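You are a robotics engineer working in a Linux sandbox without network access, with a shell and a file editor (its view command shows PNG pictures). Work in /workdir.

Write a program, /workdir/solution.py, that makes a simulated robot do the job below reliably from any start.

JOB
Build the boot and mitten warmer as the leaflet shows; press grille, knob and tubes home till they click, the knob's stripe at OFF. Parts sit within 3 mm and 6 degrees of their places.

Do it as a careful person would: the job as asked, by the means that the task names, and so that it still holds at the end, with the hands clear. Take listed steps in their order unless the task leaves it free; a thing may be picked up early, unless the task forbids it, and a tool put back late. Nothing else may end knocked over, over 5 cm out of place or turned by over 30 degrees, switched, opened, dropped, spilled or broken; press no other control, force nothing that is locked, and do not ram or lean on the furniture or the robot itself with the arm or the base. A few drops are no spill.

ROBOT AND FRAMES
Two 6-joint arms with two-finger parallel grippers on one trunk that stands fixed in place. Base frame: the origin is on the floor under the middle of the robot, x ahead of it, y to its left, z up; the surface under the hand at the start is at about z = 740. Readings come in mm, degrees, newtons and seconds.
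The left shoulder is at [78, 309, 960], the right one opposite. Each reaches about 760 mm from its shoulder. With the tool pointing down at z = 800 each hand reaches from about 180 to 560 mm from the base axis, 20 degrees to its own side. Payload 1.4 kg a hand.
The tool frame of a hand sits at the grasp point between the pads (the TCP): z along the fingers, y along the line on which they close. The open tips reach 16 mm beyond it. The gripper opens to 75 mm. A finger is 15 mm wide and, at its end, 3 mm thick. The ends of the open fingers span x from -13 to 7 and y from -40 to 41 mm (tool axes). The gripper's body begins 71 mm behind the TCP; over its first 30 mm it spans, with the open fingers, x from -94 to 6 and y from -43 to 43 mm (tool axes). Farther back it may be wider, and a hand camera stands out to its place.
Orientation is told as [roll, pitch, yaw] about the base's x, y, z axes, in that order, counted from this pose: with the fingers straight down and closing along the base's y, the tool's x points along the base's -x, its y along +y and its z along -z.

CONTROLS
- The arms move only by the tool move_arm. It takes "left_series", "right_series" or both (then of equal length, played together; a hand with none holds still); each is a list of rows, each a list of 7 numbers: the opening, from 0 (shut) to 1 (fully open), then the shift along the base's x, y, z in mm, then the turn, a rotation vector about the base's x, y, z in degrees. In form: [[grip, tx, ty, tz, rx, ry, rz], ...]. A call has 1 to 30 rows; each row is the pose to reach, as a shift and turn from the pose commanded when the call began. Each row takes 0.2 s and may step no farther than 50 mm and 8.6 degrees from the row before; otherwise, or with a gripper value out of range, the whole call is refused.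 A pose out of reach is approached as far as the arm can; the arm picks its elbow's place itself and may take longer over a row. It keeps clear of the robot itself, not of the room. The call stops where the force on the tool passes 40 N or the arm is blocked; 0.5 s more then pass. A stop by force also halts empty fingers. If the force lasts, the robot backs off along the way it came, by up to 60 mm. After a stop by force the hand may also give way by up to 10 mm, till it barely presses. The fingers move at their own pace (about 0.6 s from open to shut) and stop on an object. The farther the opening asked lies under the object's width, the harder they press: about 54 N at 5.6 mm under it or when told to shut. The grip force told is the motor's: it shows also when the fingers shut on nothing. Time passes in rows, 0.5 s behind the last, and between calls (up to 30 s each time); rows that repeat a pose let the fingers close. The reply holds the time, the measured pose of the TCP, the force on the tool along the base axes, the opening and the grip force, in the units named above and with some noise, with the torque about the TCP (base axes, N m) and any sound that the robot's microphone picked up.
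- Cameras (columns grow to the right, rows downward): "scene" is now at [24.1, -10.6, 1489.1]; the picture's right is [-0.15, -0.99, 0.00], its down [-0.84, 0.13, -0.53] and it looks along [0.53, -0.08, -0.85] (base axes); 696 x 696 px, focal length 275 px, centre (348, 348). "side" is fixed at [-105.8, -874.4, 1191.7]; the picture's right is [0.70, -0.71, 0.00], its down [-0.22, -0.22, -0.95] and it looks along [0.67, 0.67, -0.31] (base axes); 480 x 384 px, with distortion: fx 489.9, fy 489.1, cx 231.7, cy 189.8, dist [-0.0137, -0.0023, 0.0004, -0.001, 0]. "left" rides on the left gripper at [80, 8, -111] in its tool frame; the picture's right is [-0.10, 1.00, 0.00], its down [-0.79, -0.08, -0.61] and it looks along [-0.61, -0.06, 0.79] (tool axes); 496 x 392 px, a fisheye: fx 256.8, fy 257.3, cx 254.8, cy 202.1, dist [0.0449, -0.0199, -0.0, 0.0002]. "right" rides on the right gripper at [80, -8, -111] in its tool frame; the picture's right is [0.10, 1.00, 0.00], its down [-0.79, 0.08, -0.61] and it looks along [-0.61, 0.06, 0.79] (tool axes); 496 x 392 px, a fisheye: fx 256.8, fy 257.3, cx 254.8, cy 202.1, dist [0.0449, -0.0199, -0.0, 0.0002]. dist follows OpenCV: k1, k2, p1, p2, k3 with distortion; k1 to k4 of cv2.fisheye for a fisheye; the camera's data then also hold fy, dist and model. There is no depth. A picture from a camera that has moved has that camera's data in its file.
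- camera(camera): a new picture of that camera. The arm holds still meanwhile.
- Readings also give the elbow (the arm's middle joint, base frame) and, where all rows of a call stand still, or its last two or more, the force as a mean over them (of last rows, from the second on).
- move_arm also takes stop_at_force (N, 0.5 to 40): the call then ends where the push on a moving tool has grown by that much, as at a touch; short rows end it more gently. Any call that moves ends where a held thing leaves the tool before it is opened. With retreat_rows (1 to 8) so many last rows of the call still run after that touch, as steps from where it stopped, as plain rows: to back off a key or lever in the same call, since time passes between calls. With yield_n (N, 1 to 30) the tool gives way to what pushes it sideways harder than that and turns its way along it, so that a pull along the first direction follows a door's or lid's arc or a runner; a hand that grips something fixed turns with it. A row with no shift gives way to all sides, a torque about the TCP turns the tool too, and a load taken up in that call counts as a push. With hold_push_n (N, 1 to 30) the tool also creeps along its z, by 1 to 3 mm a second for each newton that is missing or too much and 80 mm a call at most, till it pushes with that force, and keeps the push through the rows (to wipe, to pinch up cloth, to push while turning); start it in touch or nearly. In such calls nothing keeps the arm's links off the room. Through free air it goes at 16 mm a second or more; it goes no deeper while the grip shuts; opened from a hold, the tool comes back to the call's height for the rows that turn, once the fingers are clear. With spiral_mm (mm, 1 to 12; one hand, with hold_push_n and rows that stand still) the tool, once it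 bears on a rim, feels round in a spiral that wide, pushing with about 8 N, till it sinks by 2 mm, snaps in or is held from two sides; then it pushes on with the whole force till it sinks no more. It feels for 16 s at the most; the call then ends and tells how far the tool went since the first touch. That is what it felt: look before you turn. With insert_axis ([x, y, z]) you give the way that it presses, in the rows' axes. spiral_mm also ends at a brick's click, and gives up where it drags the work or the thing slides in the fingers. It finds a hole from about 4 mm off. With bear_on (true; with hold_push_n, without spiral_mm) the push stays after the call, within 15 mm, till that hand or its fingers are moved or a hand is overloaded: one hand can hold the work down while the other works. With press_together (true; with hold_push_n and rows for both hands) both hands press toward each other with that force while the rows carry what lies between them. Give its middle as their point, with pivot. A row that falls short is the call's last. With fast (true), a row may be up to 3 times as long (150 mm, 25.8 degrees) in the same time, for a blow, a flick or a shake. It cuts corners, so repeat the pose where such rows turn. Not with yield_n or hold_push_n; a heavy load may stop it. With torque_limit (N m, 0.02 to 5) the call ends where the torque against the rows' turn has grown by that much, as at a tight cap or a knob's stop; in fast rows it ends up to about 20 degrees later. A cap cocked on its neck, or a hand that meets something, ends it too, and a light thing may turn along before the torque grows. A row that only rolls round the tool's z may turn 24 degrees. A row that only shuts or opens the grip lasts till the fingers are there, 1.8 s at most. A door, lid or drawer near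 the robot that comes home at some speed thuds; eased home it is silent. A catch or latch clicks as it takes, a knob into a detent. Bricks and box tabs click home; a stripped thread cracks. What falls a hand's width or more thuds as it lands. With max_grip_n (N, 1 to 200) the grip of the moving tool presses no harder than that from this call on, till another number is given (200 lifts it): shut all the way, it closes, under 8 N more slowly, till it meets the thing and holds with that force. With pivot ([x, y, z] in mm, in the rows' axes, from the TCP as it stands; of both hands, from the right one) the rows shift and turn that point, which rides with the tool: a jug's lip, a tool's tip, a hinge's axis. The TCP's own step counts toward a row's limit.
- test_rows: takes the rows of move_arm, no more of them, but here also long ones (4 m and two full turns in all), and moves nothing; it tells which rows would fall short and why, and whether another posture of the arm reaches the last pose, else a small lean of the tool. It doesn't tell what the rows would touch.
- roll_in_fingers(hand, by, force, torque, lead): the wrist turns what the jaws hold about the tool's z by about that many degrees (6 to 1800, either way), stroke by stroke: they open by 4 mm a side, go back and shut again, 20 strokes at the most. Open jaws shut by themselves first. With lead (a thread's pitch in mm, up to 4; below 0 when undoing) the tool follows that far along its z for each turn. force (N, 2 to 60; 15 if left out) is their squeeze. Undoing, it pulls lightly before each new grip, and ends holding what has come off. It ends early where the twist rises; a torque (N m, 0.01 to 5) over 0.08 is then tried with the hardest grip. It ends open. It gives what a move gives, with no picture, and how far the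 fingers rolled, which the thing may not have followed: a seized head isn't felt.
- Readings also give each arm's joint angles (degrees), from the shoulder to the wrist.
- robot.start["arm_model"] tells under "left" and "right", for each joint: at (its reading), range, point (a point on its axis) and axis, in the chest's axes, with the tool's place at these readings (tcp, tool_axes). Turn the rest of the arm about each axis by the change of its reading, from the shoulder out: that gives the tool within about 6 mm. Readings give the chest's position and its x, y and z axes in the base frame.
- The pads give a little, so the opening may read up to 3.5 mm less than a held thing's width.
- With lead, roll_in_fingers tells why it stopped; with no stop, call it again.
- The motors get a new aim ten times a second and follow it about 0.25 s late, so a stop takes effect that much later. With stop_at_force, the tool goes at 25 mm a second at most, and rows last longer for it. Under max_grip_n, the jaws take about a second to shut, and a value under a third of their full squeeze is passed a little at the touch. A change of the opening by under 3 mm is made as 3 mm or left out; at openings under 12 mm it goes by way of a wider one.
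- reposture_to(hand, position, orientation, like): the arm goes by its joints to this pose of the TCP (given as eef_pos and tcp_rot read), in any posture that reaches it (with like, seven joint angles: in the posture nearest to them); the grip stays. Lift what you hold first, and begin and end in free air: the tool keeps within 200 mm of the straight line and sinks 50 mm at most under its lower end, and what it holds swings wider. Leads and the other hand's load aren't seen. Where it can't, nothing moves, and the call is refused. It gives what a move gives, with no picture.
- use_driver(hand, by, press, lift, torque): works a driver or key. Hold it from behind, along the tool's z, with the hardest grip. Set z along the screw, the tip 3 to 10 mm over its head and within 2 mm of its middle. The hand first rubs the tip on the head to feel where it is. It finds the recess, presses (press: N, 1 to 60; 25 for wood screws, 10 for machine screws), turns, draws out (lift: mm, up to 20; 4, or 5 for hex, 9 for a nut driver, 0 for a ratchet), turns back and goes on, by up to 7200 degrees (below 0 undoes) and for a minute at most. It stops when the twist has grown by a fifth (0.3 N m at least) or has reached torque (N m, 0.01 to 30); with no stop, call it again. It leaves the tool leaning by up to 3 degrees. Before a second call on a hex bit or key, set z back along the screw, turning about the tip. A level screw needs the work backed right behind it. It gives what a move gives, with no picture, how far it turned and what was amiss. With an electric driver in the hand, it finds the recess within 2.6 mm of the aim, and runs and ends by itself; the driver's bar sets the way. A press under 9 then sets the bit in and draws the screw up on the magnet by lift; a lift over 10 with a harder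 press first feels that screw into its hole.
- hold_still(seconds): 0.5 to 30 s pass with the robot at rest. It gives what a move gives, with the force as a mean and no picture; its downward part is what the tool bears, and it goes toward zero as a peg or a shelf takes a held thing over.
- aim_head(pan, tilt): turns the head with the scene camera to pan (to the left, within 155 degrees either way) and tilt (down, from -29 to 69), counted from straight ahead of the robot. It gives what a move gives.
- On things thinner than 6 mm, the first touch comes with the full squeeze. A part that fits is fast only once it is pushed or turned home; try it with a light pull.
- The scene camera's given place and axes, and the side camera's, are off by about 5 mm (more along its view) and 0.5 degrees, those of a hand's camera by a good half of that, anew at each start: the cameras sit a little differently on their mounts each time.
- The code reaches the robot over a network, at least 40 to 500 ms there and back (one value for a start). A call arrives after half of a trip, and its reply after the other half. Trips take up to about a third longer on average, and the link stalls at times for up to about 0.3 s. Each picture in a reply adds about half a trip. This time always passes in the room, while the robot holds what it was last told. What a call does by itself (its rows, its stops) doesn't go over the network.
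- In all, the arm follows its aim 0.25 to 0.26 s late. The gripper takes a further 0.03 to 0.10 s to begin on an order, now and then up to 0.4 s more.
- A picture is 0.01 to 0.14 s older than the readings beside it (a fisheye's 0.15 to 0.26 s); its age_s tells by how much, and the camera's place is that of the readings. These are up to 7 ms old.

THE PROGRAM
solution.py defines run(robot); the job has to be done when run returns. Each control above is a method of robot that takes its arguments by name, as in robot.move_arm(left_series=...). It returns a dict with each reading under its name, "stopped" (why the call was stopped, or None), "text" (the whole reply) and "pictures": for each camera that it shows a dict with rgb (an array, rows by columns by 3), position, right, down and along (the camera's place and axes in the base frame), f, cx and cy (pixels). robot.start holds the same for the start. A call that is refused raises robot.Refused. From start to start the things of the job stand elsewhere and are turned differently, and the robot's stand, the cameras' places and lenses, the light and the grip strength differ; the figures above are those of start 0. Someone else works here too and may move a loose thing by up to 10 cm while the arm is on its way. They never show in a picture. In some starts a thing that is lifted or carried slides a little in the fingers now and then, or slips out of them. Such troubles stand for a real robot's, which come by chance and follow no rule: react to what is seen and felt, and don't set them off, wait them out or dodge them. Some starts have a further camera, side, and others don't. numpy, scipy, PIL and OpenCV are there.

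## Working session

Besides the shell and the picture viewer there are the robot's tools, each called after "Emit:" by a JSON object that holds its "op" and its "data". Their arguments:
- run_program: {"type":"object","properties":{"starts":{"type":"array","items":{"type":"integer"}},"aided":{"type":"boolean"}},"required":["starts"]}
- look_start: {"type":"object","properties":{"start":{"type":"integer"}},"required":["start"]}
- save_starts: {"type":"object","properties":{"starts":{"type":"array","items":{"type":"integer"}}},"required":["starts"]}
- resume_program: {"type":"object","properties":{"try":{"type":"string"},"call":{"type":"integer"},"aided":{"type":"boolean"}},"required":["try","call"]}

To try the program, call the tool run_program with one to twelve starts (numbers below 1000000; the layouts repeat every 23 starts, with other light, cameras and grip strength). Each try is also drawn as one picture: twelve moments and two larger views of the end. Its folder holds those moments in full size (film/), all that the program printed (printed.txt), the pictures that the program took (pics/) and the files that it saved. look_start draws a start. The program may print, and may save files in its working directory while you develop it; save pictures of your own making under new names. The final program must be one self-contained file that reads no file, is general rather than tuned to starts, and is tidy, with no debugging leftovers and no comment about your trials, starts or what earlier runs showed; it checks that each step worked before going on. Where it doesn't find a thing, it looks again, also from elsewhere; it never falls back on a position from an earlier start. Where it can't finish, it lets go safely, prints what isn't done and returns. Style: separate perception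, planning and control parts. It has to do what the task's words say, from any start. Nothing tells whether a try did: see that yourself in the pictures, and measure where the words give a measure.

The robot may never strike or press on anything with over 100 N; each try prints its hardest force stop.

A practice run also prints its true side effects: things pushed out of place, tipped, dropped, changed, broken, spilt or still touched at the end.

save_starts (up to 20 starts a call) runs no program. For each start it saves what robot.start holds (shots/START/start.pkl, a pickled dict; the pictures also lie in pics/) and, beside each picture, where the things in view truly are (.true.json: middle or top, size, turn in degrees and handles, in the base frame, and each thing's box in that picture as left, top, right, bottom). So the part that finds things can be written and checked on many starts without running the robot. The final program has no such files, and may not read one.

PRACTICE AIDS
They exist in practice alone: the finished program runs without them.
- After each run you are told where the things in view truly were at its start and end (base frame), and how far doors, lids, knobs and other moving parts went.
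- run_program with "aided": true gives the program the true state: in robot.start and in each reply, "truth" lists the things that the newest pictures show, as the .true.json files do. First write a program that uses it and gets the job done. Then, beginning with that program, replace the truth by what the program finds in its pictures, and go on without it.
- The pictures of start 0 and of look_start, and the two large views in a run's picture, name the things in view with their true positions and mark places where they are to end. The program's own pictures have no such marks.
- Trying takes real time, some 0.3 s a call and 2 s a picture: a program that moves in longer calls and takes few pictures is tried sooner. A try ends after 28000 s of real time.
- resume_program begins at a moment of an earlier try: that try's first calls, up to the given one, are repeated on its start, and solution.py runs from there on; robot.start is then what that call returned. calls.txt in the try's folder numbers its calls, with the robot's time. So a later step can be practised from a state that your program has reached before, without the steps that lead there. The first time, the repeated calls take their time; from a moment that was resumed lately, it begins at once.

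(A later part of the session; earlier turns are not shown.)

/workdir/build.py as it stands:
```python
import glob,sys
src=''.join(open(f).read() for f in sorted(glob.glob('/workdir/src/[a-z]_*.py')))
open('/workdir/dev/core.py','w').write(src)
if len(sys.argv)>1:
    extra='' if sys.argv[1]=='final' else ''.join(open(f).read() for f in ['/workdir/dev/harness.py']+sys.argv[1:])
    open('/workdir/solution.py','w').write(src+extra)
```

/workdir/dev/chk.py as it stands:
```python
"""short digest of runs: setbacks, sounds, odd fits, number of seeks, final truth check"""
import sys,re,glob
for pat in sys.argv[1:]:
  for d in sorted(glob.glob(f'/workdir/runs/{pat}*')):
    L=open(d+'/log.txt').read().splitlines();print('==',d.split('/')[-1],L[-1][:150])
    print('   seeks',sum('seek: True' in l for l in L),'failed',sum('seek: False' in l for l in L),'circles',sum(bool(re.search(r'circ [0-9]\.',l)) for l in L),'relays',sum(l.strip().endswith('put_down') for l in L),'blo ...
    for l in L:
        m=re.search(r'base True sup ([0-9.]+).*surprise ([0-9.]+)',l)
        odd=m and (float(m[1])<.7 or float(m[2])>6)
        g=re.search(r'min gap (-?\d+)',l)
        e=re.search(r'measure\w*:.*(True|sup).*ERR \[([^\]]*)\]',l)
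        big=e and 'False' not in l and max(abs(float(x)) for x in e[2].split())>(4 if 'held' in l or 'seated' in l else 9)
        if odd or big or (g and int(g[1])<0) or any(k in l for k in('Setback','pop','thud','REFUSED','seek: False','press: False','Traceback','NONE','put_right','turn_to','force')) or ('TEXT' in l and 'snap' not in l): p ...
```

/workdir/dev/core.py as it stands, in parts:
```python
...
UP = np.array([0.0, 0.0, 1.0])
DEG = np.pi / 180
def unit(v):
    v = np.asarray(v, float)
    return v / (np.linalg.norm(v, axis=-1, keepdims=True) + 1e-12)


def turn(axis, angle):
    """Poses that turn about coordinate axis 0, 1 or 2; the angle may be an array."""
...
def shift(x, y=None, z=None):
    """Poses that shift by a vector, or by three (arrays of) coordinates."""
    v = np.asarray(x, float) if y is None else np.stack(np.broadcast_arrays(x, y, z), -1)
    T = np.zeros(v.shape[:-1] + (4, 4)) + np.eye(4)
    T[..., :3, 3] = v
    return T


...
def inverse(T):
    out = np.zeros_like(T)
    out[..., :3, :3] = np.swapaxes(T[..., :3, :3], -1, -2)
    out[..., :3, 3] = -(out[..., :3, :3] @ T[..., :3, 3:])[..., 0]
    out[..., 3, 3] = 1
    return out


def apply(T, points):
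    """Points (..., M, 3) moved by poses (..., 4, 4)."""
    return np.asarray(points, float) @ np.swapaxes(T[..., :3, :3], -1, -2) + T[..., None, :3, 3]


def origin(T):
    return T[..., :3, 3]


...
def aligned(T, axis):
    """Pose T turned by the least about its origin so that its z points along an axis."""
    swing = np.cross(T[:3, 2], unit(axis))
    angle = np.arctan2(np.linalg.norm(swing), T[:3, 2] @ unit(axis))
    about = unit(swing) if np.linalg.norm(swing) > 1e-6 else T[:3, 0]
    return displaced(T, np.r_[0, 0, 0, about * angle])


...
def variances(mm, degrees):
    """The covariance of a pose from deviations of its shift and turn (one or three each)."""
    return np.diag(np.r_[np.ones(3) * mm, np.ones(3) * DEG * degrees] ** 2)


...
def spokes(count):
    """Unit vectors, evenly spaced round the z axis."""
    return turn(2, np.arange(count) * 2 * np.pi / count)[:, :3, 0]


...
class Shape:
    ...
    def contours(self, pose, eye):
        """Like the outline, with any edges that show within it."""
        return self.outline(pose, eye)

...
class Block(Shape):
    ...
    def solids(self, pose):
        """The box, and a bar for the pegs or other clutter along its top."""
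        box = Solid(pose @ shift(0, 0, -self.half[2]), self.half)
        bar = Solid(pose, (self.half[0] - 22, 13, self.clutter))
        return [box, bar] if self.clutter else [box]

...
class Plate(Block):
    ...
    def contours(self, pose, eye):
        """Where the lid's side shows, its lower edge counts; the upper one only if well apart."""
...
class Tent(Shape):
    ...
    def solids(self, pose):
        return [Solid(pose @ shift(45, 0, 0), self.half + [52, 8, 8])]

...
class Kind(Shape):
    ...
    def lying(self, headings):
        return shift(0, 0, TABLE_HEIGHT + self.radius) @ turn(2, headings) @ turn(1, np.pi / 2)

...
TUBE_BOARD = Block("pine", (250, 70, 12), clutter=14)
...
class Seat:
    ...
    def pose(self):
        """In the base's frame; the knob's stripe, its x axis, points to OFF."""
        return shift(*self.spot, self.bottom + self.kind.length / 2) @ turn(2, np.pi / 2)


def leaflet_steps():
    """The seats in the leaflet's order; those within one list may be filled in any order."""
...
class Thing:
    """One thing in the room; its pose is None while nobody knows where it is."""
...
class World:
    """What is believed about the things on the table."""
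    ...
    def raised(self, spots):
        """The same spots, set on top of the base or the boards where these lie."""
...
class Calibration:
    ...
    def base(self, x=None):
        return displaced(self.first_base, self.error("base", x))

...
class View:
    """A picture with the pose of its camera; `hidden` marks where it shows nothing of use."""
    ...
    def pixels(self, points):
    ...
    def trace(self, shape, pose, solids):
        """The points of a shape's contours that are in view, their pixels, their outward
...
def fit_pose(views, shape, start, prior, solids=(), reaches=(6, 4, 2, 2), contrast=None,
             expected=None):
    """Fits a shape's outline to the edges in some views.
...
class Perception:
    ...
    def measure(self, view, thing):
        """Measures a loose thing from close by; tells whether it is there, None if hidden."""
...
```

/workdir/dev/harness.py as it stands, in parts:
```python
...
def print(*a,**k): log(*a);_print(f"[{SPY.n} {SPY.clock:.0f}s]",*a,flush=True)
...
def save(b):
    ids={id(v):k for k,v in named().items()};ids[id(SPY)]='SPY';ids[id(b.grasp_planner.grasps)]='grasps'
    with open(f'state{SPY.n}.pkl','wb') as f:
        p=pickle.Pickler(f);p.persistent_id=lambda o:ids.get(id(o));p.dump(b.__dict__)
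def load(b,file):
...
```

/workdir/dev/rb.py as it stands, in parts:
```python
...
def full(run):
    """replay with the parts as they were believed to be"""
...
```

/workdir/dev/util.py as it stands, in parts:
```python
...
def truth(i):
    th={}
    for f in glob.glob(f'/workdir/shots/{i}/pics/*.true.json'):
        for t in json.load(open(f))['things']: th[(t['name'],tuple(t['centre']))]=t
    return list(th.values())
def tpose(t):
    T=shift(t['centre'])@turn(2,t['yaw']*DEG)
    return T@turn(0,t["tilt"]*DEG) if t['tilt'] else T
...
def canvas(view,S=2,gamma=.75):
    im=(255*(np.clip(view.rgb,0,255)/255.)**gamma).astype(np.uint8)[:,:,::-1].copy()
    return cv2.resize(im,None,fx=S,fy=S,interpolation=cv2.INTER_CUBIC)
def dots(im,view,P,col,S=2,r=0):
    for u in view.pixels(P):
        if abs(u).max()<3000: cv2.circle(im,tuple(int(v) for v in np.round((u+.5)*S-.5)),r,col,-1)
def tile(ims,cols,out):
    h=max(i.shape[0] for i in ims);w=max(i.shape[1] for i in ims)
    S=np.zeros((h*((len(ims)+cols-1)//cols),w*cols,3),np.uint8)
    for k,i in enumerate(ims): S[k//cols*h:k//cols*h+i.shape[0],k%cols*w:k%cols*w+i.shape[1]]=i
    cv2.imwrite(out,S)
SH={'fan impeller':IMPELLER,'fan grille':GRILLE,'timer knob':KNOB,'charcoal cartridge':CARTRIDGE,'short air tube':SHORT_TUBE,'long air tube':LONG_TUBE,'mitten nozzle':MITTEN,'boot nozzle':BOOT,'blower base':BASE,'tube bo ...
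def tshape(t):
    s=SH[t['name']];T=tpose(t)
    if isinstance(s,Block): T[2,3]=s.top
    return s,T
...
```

```bash
cd /workdir; python dev/chk.py 028_start11 028_start0 028_start18; grep -n "next_move\|=====" runs/028_start11/log.txt | cut -c1-170
```

```text
== 028_start11 [518  1084] UNDONE [] real 1505s cpu 77s pics 135
   seeks 13 failed 2 circles 13 relays 11 blocked 0
   [ 72   141] Setback: the grille is not as expected.
   [ 94   186]   look: right base True sup 0.93 vis 0.48 moved 3.2mm 0.3d surprise 8.0 
   [131   266]   look: left base True sup 0.95 vis 0.83 moved 4.3mm 0.2d surprise 12.7 
   [150   307]   seek: False 
   [177   366]   seek: False 
   [189   391]   look: right base True sup 0.88 vis 0.40 moved 2.6mm 0.1d surprise 7.9 
   [300   629]  look: left base True sup 0.97 vis 0.38 moved 5.1mm 0.8d surprise 6.2 
   [446   941]  measure_held: sup 0.79 vis 0.82 moved 2.5mm 1.3d at [-1.5 -0.2  9.7] ax -136.8 0.1 ERR [ 7.2  1.4 -1.4] tilt est 89 true 91 
   [463   974]  look: right base True sup 0.97 vis 0.45 moved 2.8mm 0.5d surprise 7.4 
   [473   996]   look: right base True sup 0.83 vis 0.31 moved 3.4mm 0.4d surprise 6.2 
   [513  1073]  look: right base True sup 0.91 vis 0.45 moved 5.9mm 0.8d surprise 8.1 
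== 028_start0 [342   700] UNDONE [] real 1077s cpu 46s pics 92
   seeks 13 failed 1 circles 10 relays 2 blocked 0
   [128   242]   measure: short tube True sup 0.93 vis 1.00 moved 16.4mm 6.3d [636.2 148.2 772.7] lean 84 ERR [18.4 -5.6 10.7] tilt est 84 true 81 
   [128   242]   measure: long tube True sup 0.59 vis 0.65 moved 15.0mm 5.2d [640.4 295.6 758.3] lean 98 ERR [14.5 10.8 -4.7] tilt est 82 true 83 
   [131   249] Setback: the short tube lies otherwise than planned.
   [133   253]  measure: short tube True sup 0.96 vis 0.58 moved 9.9mm 8.0d [495.9 178.  744.5] lean 97 ERR [ -5.5  -6.1 -11.5] tilt est 83 true 90 
   [133   253]  measure: long tube True sup 0.85 vis 0.51 moved 10.7mm 0.4d [636.8 285.8 760.5] lean 97 ERR [10.1  2.2 -2.5] tilt est 83 true 83 
   [143   273]   measure_held: sup 0.89 vis 0.40 moved 2.0mm 1.3d at [-25.   -0.6  36.1] ax 42.6 1.2 ERR [ 0.2 -0.8  5.4] tilt est 1 true 0 
   [152   298]  measure: short tube True sup 0.88 vis 1.00 moved 14.4mm 4.4d [505.  189.1 743.3] lean 94 ERR [  1.7   5.5 -12.7] tilt est 86 true 90 
   [255   521]  measure: long tube True sup 0.82 vis 0.97 moved 3.5mm 3.2d [630.6 285.  753.2] lean 99 ERR [ 2.8  0.2 -9.8] tilt est 81 true 83 
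   [310   636]   seek: False 
   [339   692]   measure_seated: boot nozzle True sup 0.71 vis 0.79 moved 1.2mm 0.5d lean 1.4 ERR [-4.6 -3.2 -0.1] tilt est 1 true 0 
   [341   696]  measure_seated: boot nozzle None sup 0.95 vis 0.15 moved 0.3mm 0.0d lean 1.4 ERR [-4.6 -3.2 -0.1] tilt est 1 true 0 
== 028_start18 [344   734] UNDONE [] real 1059s cpu 44s pics 91
   seeks 13 failed 1 circles 9 relays 2 blocked 0
   [ 81   163] put_right 
   [ 97   195]   measure_held: sup 0.90 vis 0.49 moved 1.4mm 0.6d at [ 6.8 -0.3 21.9] ax -24.6 0.2 ERR [ 0.6 -4.7 -3.8] tilt est 0 true 1 
   [122   250]   measure_held: sup 0.91 vis 0.57 moved 1.9mm 0.7d at [ 9.2  0.3 19.9] ax -39.4 -0.1 ERR [ 4.3  1.  -1.6] tilt est 0 true 1 
   [231   493]   seek: False 
4:[  3     4] supply ======== impeller (real 15s, 1 pics)
5:[  3     4]  next_move: impeller right cost 5.5 sure True from [431. 169. 753.] lean 55 roll 0 to (-95.0, -34.0) lean 55 hold 10 open 25 
17:[ 15    34]  next_move: impeller right cost 5.2 sure True from [429. 170. 754.] lean 55 roll 0 to (-95.0, -34.0) lean 55 hold 10 open 25 
32:[ 33    66] supply ======== grille (real 107s, 11 pics)
33:[ 33    66]  next_move: grille left cost 13.9 sure True from [452. 307. 751.] lean 0 roll -0 to [440. 140. 750.] lean 0 hold 8 open 67 
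49:[ 52   101]  next_move: grille left cost 13.8 sure True from [453. 305. 752.] lean 0 roll -0 to [440. 140. 750.] lean 0 hold 8 open 67 
59:[ 66   126] supply ======== grille (real 197s, 23 pics)
60:[ 66   126]  next_move: grille right cost 8.2 sure True from [440. 140. 750.] lean 52 roll 0 to (-95.0, -34.0) lean 53 hold 8 open 67 
66:[ 69   134]  next_move: grille right cost 8.2 sure True from [439. 141. 751.] lean 52 roll 0 to (-95.0, -34.0) lean 53 hold 8 open 67 
71:[ 72   141] supply ======== grille (real 215s, 25 pics)
72:[ 72   141]  next_move: grille right cost 8.3 sure True from [439. 141. 751.] lean 52 roll 0 to (-95.0, -34.0) lean 53 hold 8 open 67 
78:[ 74   145]  next_move: grille right cost 8.1 sure True from [463.  60. 751.] lean 52 roll 0 to (-95.0, -34.0) lean 53 hold 8 open 67 
97:[ 94   186] supply ======== knob (real 281s, 30 pics)
98:[ 94   186]  next_move: knob right cost 11.3 sure True from [ 536. -411.  749.] lean 0 roll 0 to [420. -20. 750.] lean 0 hold 7 open 43 
103:[ 96   194]  next_move: knob right cost 11.3 sure True from [ 533. -411.  749.] lean 0 roll -0 to [420. -20. 750.] lean 0 hold 7 open 43 
113:[111   224] supply ======== knob (real 335s, 34 pics)
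114:[111   224]  next_move: knob left cost 5.0 sure True from [419. -20. 750.] lean 40 roll 0 to (105.0, -34.0) lean 40 hold 7 open 43 
120:[114   235]  next_move: knob left cost 5.0 sure True from [420. -18. 750.] lean 40 roll 0 to (105.0, -34.0) lean 40 hold 7 open 43 
140:[133   270] supply ======== cartridge (real 410s, 40 pics)
141:[133   270]  next_move: cartridge left cost 4.5 sure True from [390.  74. 757.] lean 52 roll -0 to (36.0, -34.0) lean 52 hold 17 open 37 
144:[135   273]  next_move: cartridge left cost 4.5 sure True from [391.  72. 757.] lean 53 roll -0 to (36.0, -34.0) lean 52 hold 17 open 37 
168:[159   322] supply ======== cartridge (real 490s, 46 pics)
169:[159   322]  next_move: cartridge right cost 5.2 sure True from [ 483. -124.  760.] lean 55 roll -0 to (-20.0, -34.0) lean 55 hold 17 open 37 
174:[162   332]  next_move: cartridge right cost 5.2 sure True from [ 485. -124.  759.] lean 55 roll 0 to (-20.0, -34.0) lean 55 hold 17 open 37 
200:[189   391] supply ======== short tube (real 590s, 52 pics)
201:[189   391]  next_move: short tube left cost 5.8 sure True from [512. 188. 755.] lean 37 roll -0 to (37.0, 38.0) lean 54 hold 12 open 44 
215:[194   408]  next_move: short tube left cost 10.9 sure True from [513. 189. 754.] lean 0 roll -0 to [460. 280. 756.] lean 0 hold 0 open 44 
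225:[208   433] supply ======== short tube (real 637s, 57 pics)
226:[208   433]  next_move: short tube left cost 4.6 sure True from [459. 281. 756.] lean 36 roll 0 to (37.0, 38.0) lean 54 hold 0 open 44 
230:[210   435]  next_move: short tube left cost 9.3 sure True from [459. 285. 751.] lean 34 roll 0 to (37.0, 38.0) lean 54 hold 35 open 44 
248:[230   477] supply ======== short tube (real 696s, 62 pics)
249:[230   477]  next_move: short tube left cost 10.9 sure True from [552. 317. 755.] lean 19 roll 0 to (-37.0, 38.0) lean 72 hold 0 open 44 
263:[235   494]  next_move: short tube left cost 13.1 sure True from [552. 315. 752.] lean 0 roll -0 to [460. 280. 756.] lean 0 hold 0 open 44 
273:[250   521] supply ======== short tube (real 747s, 67 pics)
274:[250   521]  next_move: short tube left cost 5.6 sure True from [459. 280. 756.] lean 36 roll 0 to (-37.0, 38.0) lean 54 hold 35 open 44 
277:[252   523]  next_move: short tube left cost 19.9 sure False from [448. 282. 747.] lean 1 roll 0 to [460. 180. 756.] lean 0 hold 0 open 40 cpu 5s
287:[266   554] supply ======== short tube (real 792s, 71 pics)
288:[266   554]  next_move: short tube left cost 5.6 sure True from [458. 181. 756.] lean 36 roll -0 to (-37.0, 38.0) lean 54 hold 35 open 44 
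291:[268   560]  next_move: short tube left cost 14.6 sure True from [457. 181. 749.] lean 3 roll 0 to [460. 180. 756.] lean 0 hold -35 open 44 cpu 7s
301:[282   591] supply ======== short tube (real 841s, 75 pics)
302:[282   591]  next_move: short tube left cost 5.6 sure True from [459. 182. 756.] lean 36 roll 0 to (-37.0, 38.0) lean 54 hold 35 open 44 
305:[284   597]  next_move: short tube left cost 13.5 sure True from [459. 183. 751.] lean 2 roll 0 to [460. 180. 756.] lean 0 hold -35 open 44 
315:[298   622] supply ======== short tube (real 873s, 79 pics)
316:[298   622]  next_move: short tube left cost 5.6 sure True from [460. 179. 756.] lean 36 roll 0 to (-37.0, 38.0) lean 54 hold 35 open 44 
319:[300   629]  next_move: short tube left cost 13.5 sure True from [460. 181. 751.] lean 0 roll 0 to [460. 180. 756.] lean 0 hold 0 open 44 
329:[314   654] supply ======== short tube (real 912s, 83 pics)
330:[314   654]  next_move: short tube left cost 5.6 sure True from [461. 180. 756.] lean 36 roll -0 to (-37.0, 38.0) lean 54 hold 35 open 44 
333:[316   660]  next_move: short tube left cost 19.9 sure False from [461. 183. 748.] lean 3 roll 0 to [460. 180. 756.] lean 0 hold 0 open 40 cpu 5s
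343:[330   690] supply ======== short tube (real 955s, 87 pics)
344:[330   690]  next_move: short tube left cost 5.6 sure True from [460. 180. 756.] lean 36 roll -0 to (-37.0, 38.0) lean 54 hold 35 open 44 
347:[332   696]  next_move: short tube left cost 14.7 sure True from [459. 181. 750.] lean 2 roll 0 to [460. 180. 756.] lean 0 hold 35 open 44 cpu 7s
357:[347   728] supply ======== short tube (real 1003s, 91 pics)
358:[347   728]  next_move: short tube left cost 5.6 sure True from [459. 180. 756.] lean 36 roll -0 to (-37.0, 38.0) lean 54 hold 35 open 44 
361:[349   735]  next_move: short tube left cost 8.4 sure True from [458. 181. 753.] lean 31 roll -0 to (-37.0, 38.0) lean 60 hold 0 open 44 
382:[369   776] supply ======== mitten nozzle (real 1097s, 96 pics)
383:[369   776]  next_move: mitten nozzle right cost 3.6 sure True from [ 444. -418.  779.] lean 43 roll 0 to (-37.0, 38.0) lean 42 hold -11 open 46 
388:[372   784]  next_move: mitten nozzle right cost 3.6 sure True from [ 446. -420.  780.] lean 43 roll -1 to (-37.0, 38.0) lean 42 hold -11 open 46 
405:[389   817] supply ======== mitten nozzle (real 1149s, 101 pics)
406:[389   817]  next_move: mitten nozzle right cost 3.7 sure True from [ 418. -337.  779.] lean 45 roll -1 to (37.0, 38.0) lean 45 hold -11 open 46 
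411:[391   822]  next_move: mitten nozzle right cost 3.7 sure True from [ 418. -336.  779.] lean 45 roll -1 to (37.0, 38.0) lean 45 hold -11 open 46 
428:[408   855] supply ======== long tube (real 1198s, 106 pics)
429:[408   855]  next_move: long tube left cost 5.9 sure True from [572. 412. 753.] lean 42 roll -0 to (111.0, 38.0) lean 48 hold 0 open 44 
443:[413   872]  next_move: long tube left cost 8.6 sure True from [574. 410. 755.] lean 36 roll -8 to (111.0, 38.0) lean 54 hold 0 open 44 
461:[433   914] supply ======== long tube (real 1277s, 112 pics)
462:[433   914]  next_move: long tube left cost 12.3 sure True from [656. 542. 755.] lean 48 roll 0 to [ 480. -100.  756.] lean 48 hold -0 open 44 
474:[438   925]  next_move: long tube left cost 12.7 sure True from [655. 540. 754.] lean 48 roll 0 to [ 480. -100.  756.] lean 48 hold -0 open 44 
484:[453   956] supply ======== long tube (real 1327s, 117 pics)
485:[453   956]  next_move: long tube right cost 4.6 sure True from [ 481. -101.  756.] lean 36 roll -0 to (-111.0, 38.0) lean 54 hold 0 open 44 
489:[456   965]  next_move: long tube right cost 4.7 sure True from [484. -97. 756.] lean 36 roll 0 to (-111.0, 38.0) lean 54 hold 0 open 44 
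507:[473   996] supply ======== boot nozzle (real 1398s, 122 pics)
508:[473   996]  next_move: boot nozzle right cost 3.1 sure True from [ 470. -274.  775.] lean 47 roll -0 to (-111.0, 38.0) lean 47 hold -0 open 57 
512:[476  1003]  next_move: boot nozzle right cost 3.1 sure True from [ 470. -272.  776.] lean 47 roll 0 to (-111.0, 38.0) lean 47 hold -0 open 57 
528:[492  1032] supply ======== boot nozzle (real 1443s, 127 pics)
529:[492  1032]  next_move: boot nozzle right cost 4.1 sure True from [ 718. -370.  774.] lean 53 roll 0 to (111.0, 38.0) lean 53 hold 6 open 57 
533:[494  1037]  next_move: boot nozzle right cost 4.0 sure True from [ 717. -370.  776.] lean 52 roll -0 to (111.0, 38.0) lean 53 hold -0 open 57 
```

```bash
cd /workdir/dev; cat > t4.py <<'E'
from util import *
for i in range(23):
    th=truth(i);B=[t for t in th if t['name']=='tube board']
    out=[]
    for t in th:
        if 'tube' in t['name'] and 'air' in t['name']:
            s=SH[t['name']];tilt=t['tilt']*DEG
            low=t['centre'][2]-abs(np.cos(tilt))*s.length/2-np.sin(tilt)*15.8
            loc=apply(inverse(tshape(B[0])[1]),[t['centre']])[0] if B else np.zeros(3)
            out.append(f"{t['name'][0]} z{t['centre'][2]:.0f} t{t['tilt']:.0f} low{low-740:.0f} ({loc[0]:.0f},{loc[1]:.0f})")
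    print(i,' | '.join(out))
print(th[0])
E
python t4.py
```

```text
0 l z756 t90 low0 (-29,-98) | s z756 t90 low0 (93,-55) | s z762 t81 low-1 (126,62) | l z763 t83 low-1 (-5,72)
1 l z756 t90 low0 (-51,-104) | s z756 t90 low0 (64,52) | s z756 t90 low0 (121,83) | l z756 t90 low0 (-3,96)
2 l z765 t82 low-0 (-64,57) | s z768 t90 low12 (16,-24) | s z756 t90 low0 (184,-22) | l z762 t85 low0 (-12,94)
3 l z756 t90 low0 (-240,108) | s z756 t90 low0 (26,82) | s z756 t90 low0 (62,-89) | l z768 t90 low12 (-64,32)
4 l z756 t90 low0 (-134,-85) | s z762 t98 low0 (31,63) | s z756 t90 low0 (63,-84) | l z768 t90 low12 (-53,-31)
5 l z756 t90 low0 (-202,23) | s z756 t90 low0 (17,-137) | s z768 t90 low12 (106,32) | l z765 t98 low-0 (-26,51)
6 l z763 t96 low0 (-145,-70) | s z756 t90 low0 (-25,-105) | s z756 t90 low0 (49,-94) | l z768 t90 low12 (-72,-1)
7 l z762 t85 low0 (-190,21) | s z756 t90 low0 (3,-77) | s z756 t90 low0 (94,-86) | l z756 t90 low0 (-138,-71)
8 l z768 t90 low12 (-80,31) | s z756 t90 low0 (79,-144) | s z756 t90 low0 (130,-90) | l z764 t97 low0 (-29,66)
9 l z756 t90 low0 (-59,-109) | s z763 t100 low-0 (55,-58) | s z756 t90 low0 (119,-79) | l z768 t90 low12 (-58,13)
10 l z756 t90 low0 (-192,-42) | s z756 t90 low0 (28,82) | s z764 t100 low1 (83,-58) | l z764 t97 low0 (-19,-63)
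11 l z756 t90 low0 (0,0) | s z756 t90 low0 (0,0) | s z756 t90 low0 (0,0) | l z756 t90 low0 (0,0)
12 l z756 t90 low0 (-273,14) | s z756 t90 low0 (31,109) | s z756 t90 low0 (65,-61) | l z762 t84 low-1 (-53,84)
13 l z756 t90 low0 (-94,83) | s z756 t90 low0 (33,93) | s z756 t90 low0 (166,76) | l z768 t90 low12 (-5,12)
14 l z765 t81 low-1 (0,0) | s z756 t90 low0 (0,0) | s z756 t90 low0 (0,0) | l z756 t90 low0 (0,0)
15 l z756 t90 low0 (-148,33) | s z756 t90 low0 (67,89) | s z768 t90 low12 (118,26) | l z762 t85 low0 (-56,67)
16 l z756 t90 low0 (0,0) | s z763 t99 low0 (0,0) | s z756 t90 low0 (0,0) | l z762 t96 low-1 (0,0)
17 l z756 t90 low0 (-86,106) | s z763 t100 low-0 (27,-60) | s z756 t90 low0 (84,89) | l z756 t90 low0 (-9,-134)
18 l z756 t90 low0 (-151,-138) | s z756 t90 low0 (63,-54) | s z756 t90 low0 (146,-40) | l z763 t96 low0 (-79,-82)
19 l z756 t90 low0 (-218,75) | s z756 t90 low0 (66,-179) | s z762 t81 low-1 (65,70) | l z763 t83 low-1 (-3,75)
20 l z763 t96 low0 (-56,-83) | s z763 t100 low-0 (37,-63) | s z756 t90 low0 (116,111) | l z756 t90 low0 (24,85)
21 l z756 t90 low0 (-106,-190) | s z762 t82 low0 (77,-67) | s z762 t81 low-1 (128,65) | l z756 t90 low0 (-29,139)
22 l z756 t90 low0 (-158,36) | s z756 t90 low0 (57,-154) | s z763 t81 low0 (61,57) | l z763 t84 low0 (-95,71)
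{'name': 'blower base', 'centre': [442.0, 68.0, 773.0], 'size': [300.0, 150.0, 67.0], 'yaw': -20.0, 'tilt': 0, 'foot_top_z': [740.0, 807.0], 'box': [7, 124, 105, 275]}
```

```bash
cd /workdir; cat dev/pic.py; python dev/pic.py 2 0.8 028_start0:128,133,152 028_start11:252
```

```text
import sys;sys.path.insert(0,'/workdir/dev')
from util import *
# usage: pic.py cols scale run:n,n ...
ims=[];sc=float(sys.argv[2])
for a in sys.argv[3:]:
    r,ns=a.split(':');C=calls(r)
    for n in map(int,ns.split(',')):
        name,kw,rep=C[n];im=rep['pictures'][kw['camera']]['rgb'][:,:,::-1]
        im=(255*(im/255.)**.8).astype(np.uint8)
        if kw['camera']!='scene': im=im[::-1,::-1]
        im=cv2.resize(im,None,fx=sc,fy=sc,interpolation=cv2.INTER_CUBIC);cv2.putText(im,f'{r} {n}',(3,14),0,.5,(0,255,255));ims.append(im)
tile(ims,int(sys.argv[1]),'/workdir/view/a.png')
```

View /workdir/view/a.png

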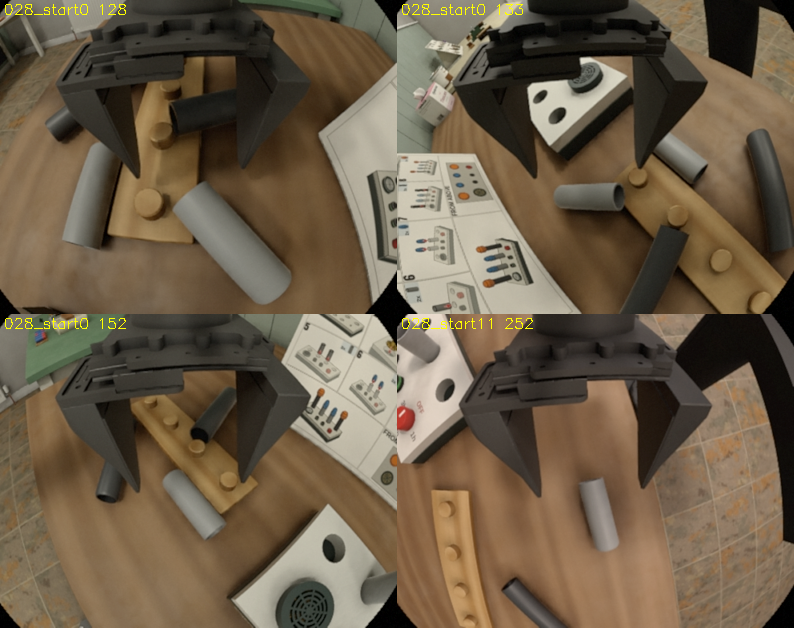

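```bash
cd /workdir; python build.py; cd dev; cat > tset.py <<'E'
from rb import *
import copy
out=[]
for run in sys.argv[1:]:
    tb=None
    bal=View.balance
    def balance(s,c): s.tc=c;bal(s,c)
    View.balance=balance
    for n,b,cam,v,rep in full(run):
        tr=rep.get('truth') or [];tr=tr if isinstance(tr,list) else tr.get('things',[])
        for t in tr:
            if t['name']=='blower base': tb=t
        if cam=='scene' or cam not in b.calibrated and n<14 or tb is None: continue
        M=b.world.base.pose@inverse(shift(*tb['centre'][:2],795)@turn(2,tb['yaw']*DEG))
        held=b.arms[cam].width<36
        L=[]
        for t in tr:
            if 'air tube' in t['name'] and 70<t['tilt']<110 and t['centre'][2]<770:
                T=M@tpose(t)
                if np.linalg.norm(origin(T)-v.eye)<340 and v.trace(SH[t['name']],T,[])[3]>.4: L.append((t['name'],T))
        if L and not held:
            others=[(t['name'],M@tshape(t)[1]) for t in tr if t['name'] in SH]
            out.append(dict(run=run,n=n,pic={k:x for k,x in rep['pictures'][cam].items()},pose=v.pose,hidden=np.uint8(v.hidden),rims=np.uint8(v.rims),tc=v.tc,tubes=L,others=others,board=[f.pose for f in b.world.fixtures if f.shape is TUBE_BOARD][0]))
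    View.balance=bal
    print(run,len(out),flush=True)
pickle.dump(out,open('/tmp/tset.pkl','wb'))
E
time python tset.py 028_start0 028_start11 028_start18 028_start20 024_start44 024_start55 024_start58 024_start62
```

```text
028_start0 23
028_start11 67
028_start18 90
028_start20 127
024_start44 156
024_start55 181
024_start58 206
024_start62 238
real	1m2.460s
user	1m31.801s
sys	0m0.816s
```

```bash
cd /workdir/dev; cat > tb.py <<'E'
from util import *
import core
D=pickle.load(open('/tmp/tset.pkl','rb'))
def cases(step=1):
    rng=np.random.default_rng(1)
    for d in D[::step]:
        v=View(d['pic'],d['pose']);v.hidden=np.float32(d['hidden']);v.rims=np.float32(d['rims']);v.balance(d['tc'])
        for name,T in d['tubes']:
            s=SH[name];w=World(leaflet_steps());w.parts=[]
            for nm,P in d['others']:
                if nm=='blower base': w.base.pose=P
                elif isinstance(SH[nm],Kind) and np.abs(P-T).max()>1e-6: w.parts.append(Thing(SH[nm],P))
            w.fixtures[2].pose=d['board']
            ax=T[:3,2];h=np.arctan2(ax[1],ax[0])+rng.normal()*3*DEG
            st=shift(*(origin(T)[:2]+rng.normal(size=2)*3+ax[:2]*rng.normal()*3),2)@s.lying(h)
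            th=Thing(s,st);w.parts.append(th)
            yield d,v,w,th,T
def err(P,T):
    e=origin(P)-origin(T);a=np.degrees(np.arcsin(P[2,2])-np.arcsin(T[2,2]))
    return np.r_[np.hypot(*e[:2]),e[2],a]
if __name__=='__main__':
    R=[]
    for d,v,w,th,T in cases():
        p=Perception(None,None,w,None);r=p.measure(v,th)
        if r: R.append(np.r_[err(th.pose,T),np.linalg.norm(origin(T)-v.eye),T[2,3],abs(np.degrees(np.arcsin(T[2,2]))),th.shape.length])
    R=np.array(R);np.save('/tmp/tb.npy',R)
    for nm,m in (('near',R[:,3]<200),('far',R[:,3]>=200),('far short',(R[:,3]>=200)&(R[:,6]<100)),('leaning',R[:,5]>3),('board',R[:,4]>766)):
        if m.any(): print(nm,m.sum(),'xy',np.percentile(R[m,0],[50,90,98]),'z',np.percentile(R[m,1],[2,10,50,90,98]),'tilt',np.percentile(abs(R[m,2]),[50,90,98]))
E
time python tb.py
```

```text
near 121 xy [2.49 4.58 7.8 ] z [-4.12 -2.92 -0.2   1.63  3.34] tilt [0.65 2.87 4.58]
far 225 xy [ 2.6   5.35 12.91] z [-7.85 -4.48 -0.19  2.32  4.72] tilt [1.07 3.44 5.98]
far short 120 xy [ 2.47  4.6  10.61] z [-8.49 -5.19 -0.95  2.35  4.76] tilt [1.4  3.86 9.33]
leaning 97 xy [ 2.78  6.3  17.19] z [-7.75 -5.14 -1.7   1.68  2.96] tilt [ 1.61  4.34 10.45]
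board 10 xy [2.28 5.12 7.25] z [-4.37 -3.1  -1.37 -0.15  0.33] tilt [0.73 2.61 2.88]
real	0m45.304s
user	0m44.658s
sys	0m1.611s
```

```bash
cd /workdir/dev; cat > tb2.py <<'E'
from tb import *
def rests(w,shape,pose):
    """poses in which a lying part may rest near a pose"""
    way=unit(pose[:3,2]*[1,1,0]);along=np.linspace(0,shape.length/2,16)[1:]
    out=[]
    for aside in np.r_[[[0,0,0]],6*spokes(6)]:
        c=origin(pose)*[1,1,0]+aside
        back,front=(w.raised(c+s*along[:,None]*way)[:,2] for s in (-1,1))
        slopes=(front-back[:,None])/(along+along[:,None]);h=back[:,None]+slopes*along[:,None]
        k=h.argmax();out.append((h.flat[k],slopes.flat[k]))
    return np.array(out),way
def measure2(p,v,th,sz=.8,sa=.7):
    if not p.measure(v,th): return False
    for it in range(1):
        R,way=rests(p.world,th.shape,th.pose);(h,sl),(dh,ds)=R.mean(0),R.std(0)
        T=aligned(th.pose,way+sl*UP);T[2,3]=740+th.shape.radius+h
        across=np.cross(way,UP);a=np.hypot(ds*1.5,(sa+(1.2 if abs(sl)>.02 else 0))*DEG)
        prior=variances((8,8,np.hypot(sz,1.5*dh)),(0,0,4));prior[3:,3:]+=np.outer(across,across)*a*a
        f=fit_pose([v],th.shape,th.pose,prior,p.world.solids([th]),(3,2,2),expected=T)
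        th.pose=f.pose;th.sup=f.support
    return True
if __name__=='__main__':
  for sz,sa in ((.8,.7),(.4,.4)):
    R=[]
    for d,v,w,th,T in cases():
        p=Perception(None,None,w,None);r=measure2(p,v,th,sz,sa)
        if r: R.append(np.r_[err(th.pose,T),np.linalg.norm(origin(T)-v.eye),T[2,3],abs(np.degrees(np.arcsin(T[2,2]))),th.shape.length,th.sup,d['n']])
    R=np.array(R)
    for nm,m in (('near',R[:,3]<200),('far',R[:,3]>=200),('far short',(R[:,3]>=200)&(R[:,6]<100)),('leaning',R[:,5]>3),('board',R[:,4]>766)):
        if m.any(): print(nm,m.sum(),'xy',np.percentile(R[m,0],[50,90,98]),'z',np.percentile(R[m,1],[2,10,50,90,98]),'tilt',np.percentile(abs(R[m,2]),[50,90,98]))
    print(R[np.argsort(-abs(R[:,1]))[:8]])
E
time python tb2.py
```

```text
near 121 xy [2.18 4.45 6.87] z [-2.82 -1.95 -0.34  1.27  2.28] tilt [0.43 2.11 5.47]
far 225 xy [ 2.02  4.92 14.45] z [-3.9  -1.05 -0.23  0.73  1.41] tilt [0.27 1.62 6.  ]
far short 120 xy [ 1.77  4.12 12.92] z [-5.83 -1.34 -0.41  0.97  1.52] tilt [0.21 2.67 8.4 ]
leaning 97 xy [ 2.45  7.59 18.26] z [-6.52 -2.5  -0.09  1.31  1.99] tilt [ 1.24  3.97 10.24]
board 10 xy [2.01 2.32 2.52] z [-0.79 -0.68 -0.45 -0.12  0.03] tilt [0.24 1.05 1.18]
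[[ 17.96  -7.22   9.97 228.71 763.    10.    90.     0.43  22.  ]
 [  5.8   -7.08   8.91 283.7  763.     9.    90.     0.48  51.  ]
 [  2.48  -6.47  -7.58 251.33 762.     8.    90.     0.82 142.  ]
 [  2.71  -5.73 -13.43 143.66 762.     8.    90.     0.4  145.  ]
 [ 15.2   -5.71  -8.66 158.47 762.     9.    90.     0.66 128.  ]
 [ 15.07  -4.77  13.56 268.59 763.    10.    90.     0.46 157.  ]
 [  4.87  -4.77  -0.63 306.6  762.     8.    90.     0.82  52.  ]
 [  5.83   3.54  -0.3  172.   756.     0.   135.     0.86 289.  ]]
near 121 xy [2.07 4.27 6.2 ] z [-4.39 -1.19 -0.24  1.12  2.06] tilt [0.34 1.69 6.72]
far 225 xy [ 1.99  5.22 16.43] z [-3.42 -0.52 -0.21  0.47  1.1 ] tilt [0.12 1.42 6.01]
far short 120 xy [ 1.78  4.66 15.86] z [-5.62 -0.73 -0.24  0.41  1.13] tilt [0.1  2.64 8.54]
leaning 97 xy [ 2.34  7.5  18.25] z [-6.34 -2.58 -0.02  1.04  1.99] tilt [ 1.06  3.74 10.21]
board 10 xy [1.91 2.23 2.48] z [-0.52 -0.51 -0.31 -0.17 -0.14] tilt [0.11 0.49 0.59]
[[ 17.95  -7.2    9.99 228.71 763.    10.    90.     0.43  22.  ]
 [  5.69  -7.17   8.95 283.7  763.     9.    90.     0.44  51.  ]
 [  2.37  -6.26  -7.87 251.33 762.     8.    90.     0.81 142.  ]
 [ 74.82  -6.12   8.57 157.33 763.     9.    90.     0.31 172.  ]
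 [ 15.15  -6.07  -8.88 158.47 762.     9.    90.     0.63 128.  ]
 [  2.57  -5.62 -12.86 143.66 762.     8.    90.     0.44 145.  ]
 [  4.64  -4.56  -0.47 306.6  762.     8.    90.     0.81  52.  ]
 [ 17.82  -3.88  12.76 268.59 763.    10.    90.     0.48 157.  ]]
real	1m33.509s
user	1m31.832s
sys	0m2.996s
```

```bash
cd /workdir/dev; cat > tb3.py <<'E'
from tb import *
ims=[]
for d,v,w,th,T in cases():
    if (d['run'],d['n']) not in [('028_start0',128),('028_start0',133),('028_start0',152)] and d['n'] not in (22,51,142,145,157): continue
    p=Perception(None,None,w,None);r=p.measure(v,th);e=err(th.pose,T)
    if r and (e[0]>7 or abs(e[1])>6):
        im=canvas(v,3);dots(im,v,th.shape.contours(th.pose,v.eye)[0],(0,255,0),3,1);dots(im,v,th.shape.contours(T,v.eye)[0],(0,0,255),3,1)
        c=(v.pixels(origin(T))*3).astype(int);im=np.pad(im,((230,230),(230,230),(0,0)))[c[1]:c[1]+460,c[0]:c[0]+460].copy()
        cv2.putText(im,f"{d['run']} {d['n']} {e.round()}",(3,14),0,.5,(0,255,255));ims.append(im)
tile(ims[:9],3,'/workdir/view/a.png');print(len(ims))
E
python tb3.py
```

```text
9
```

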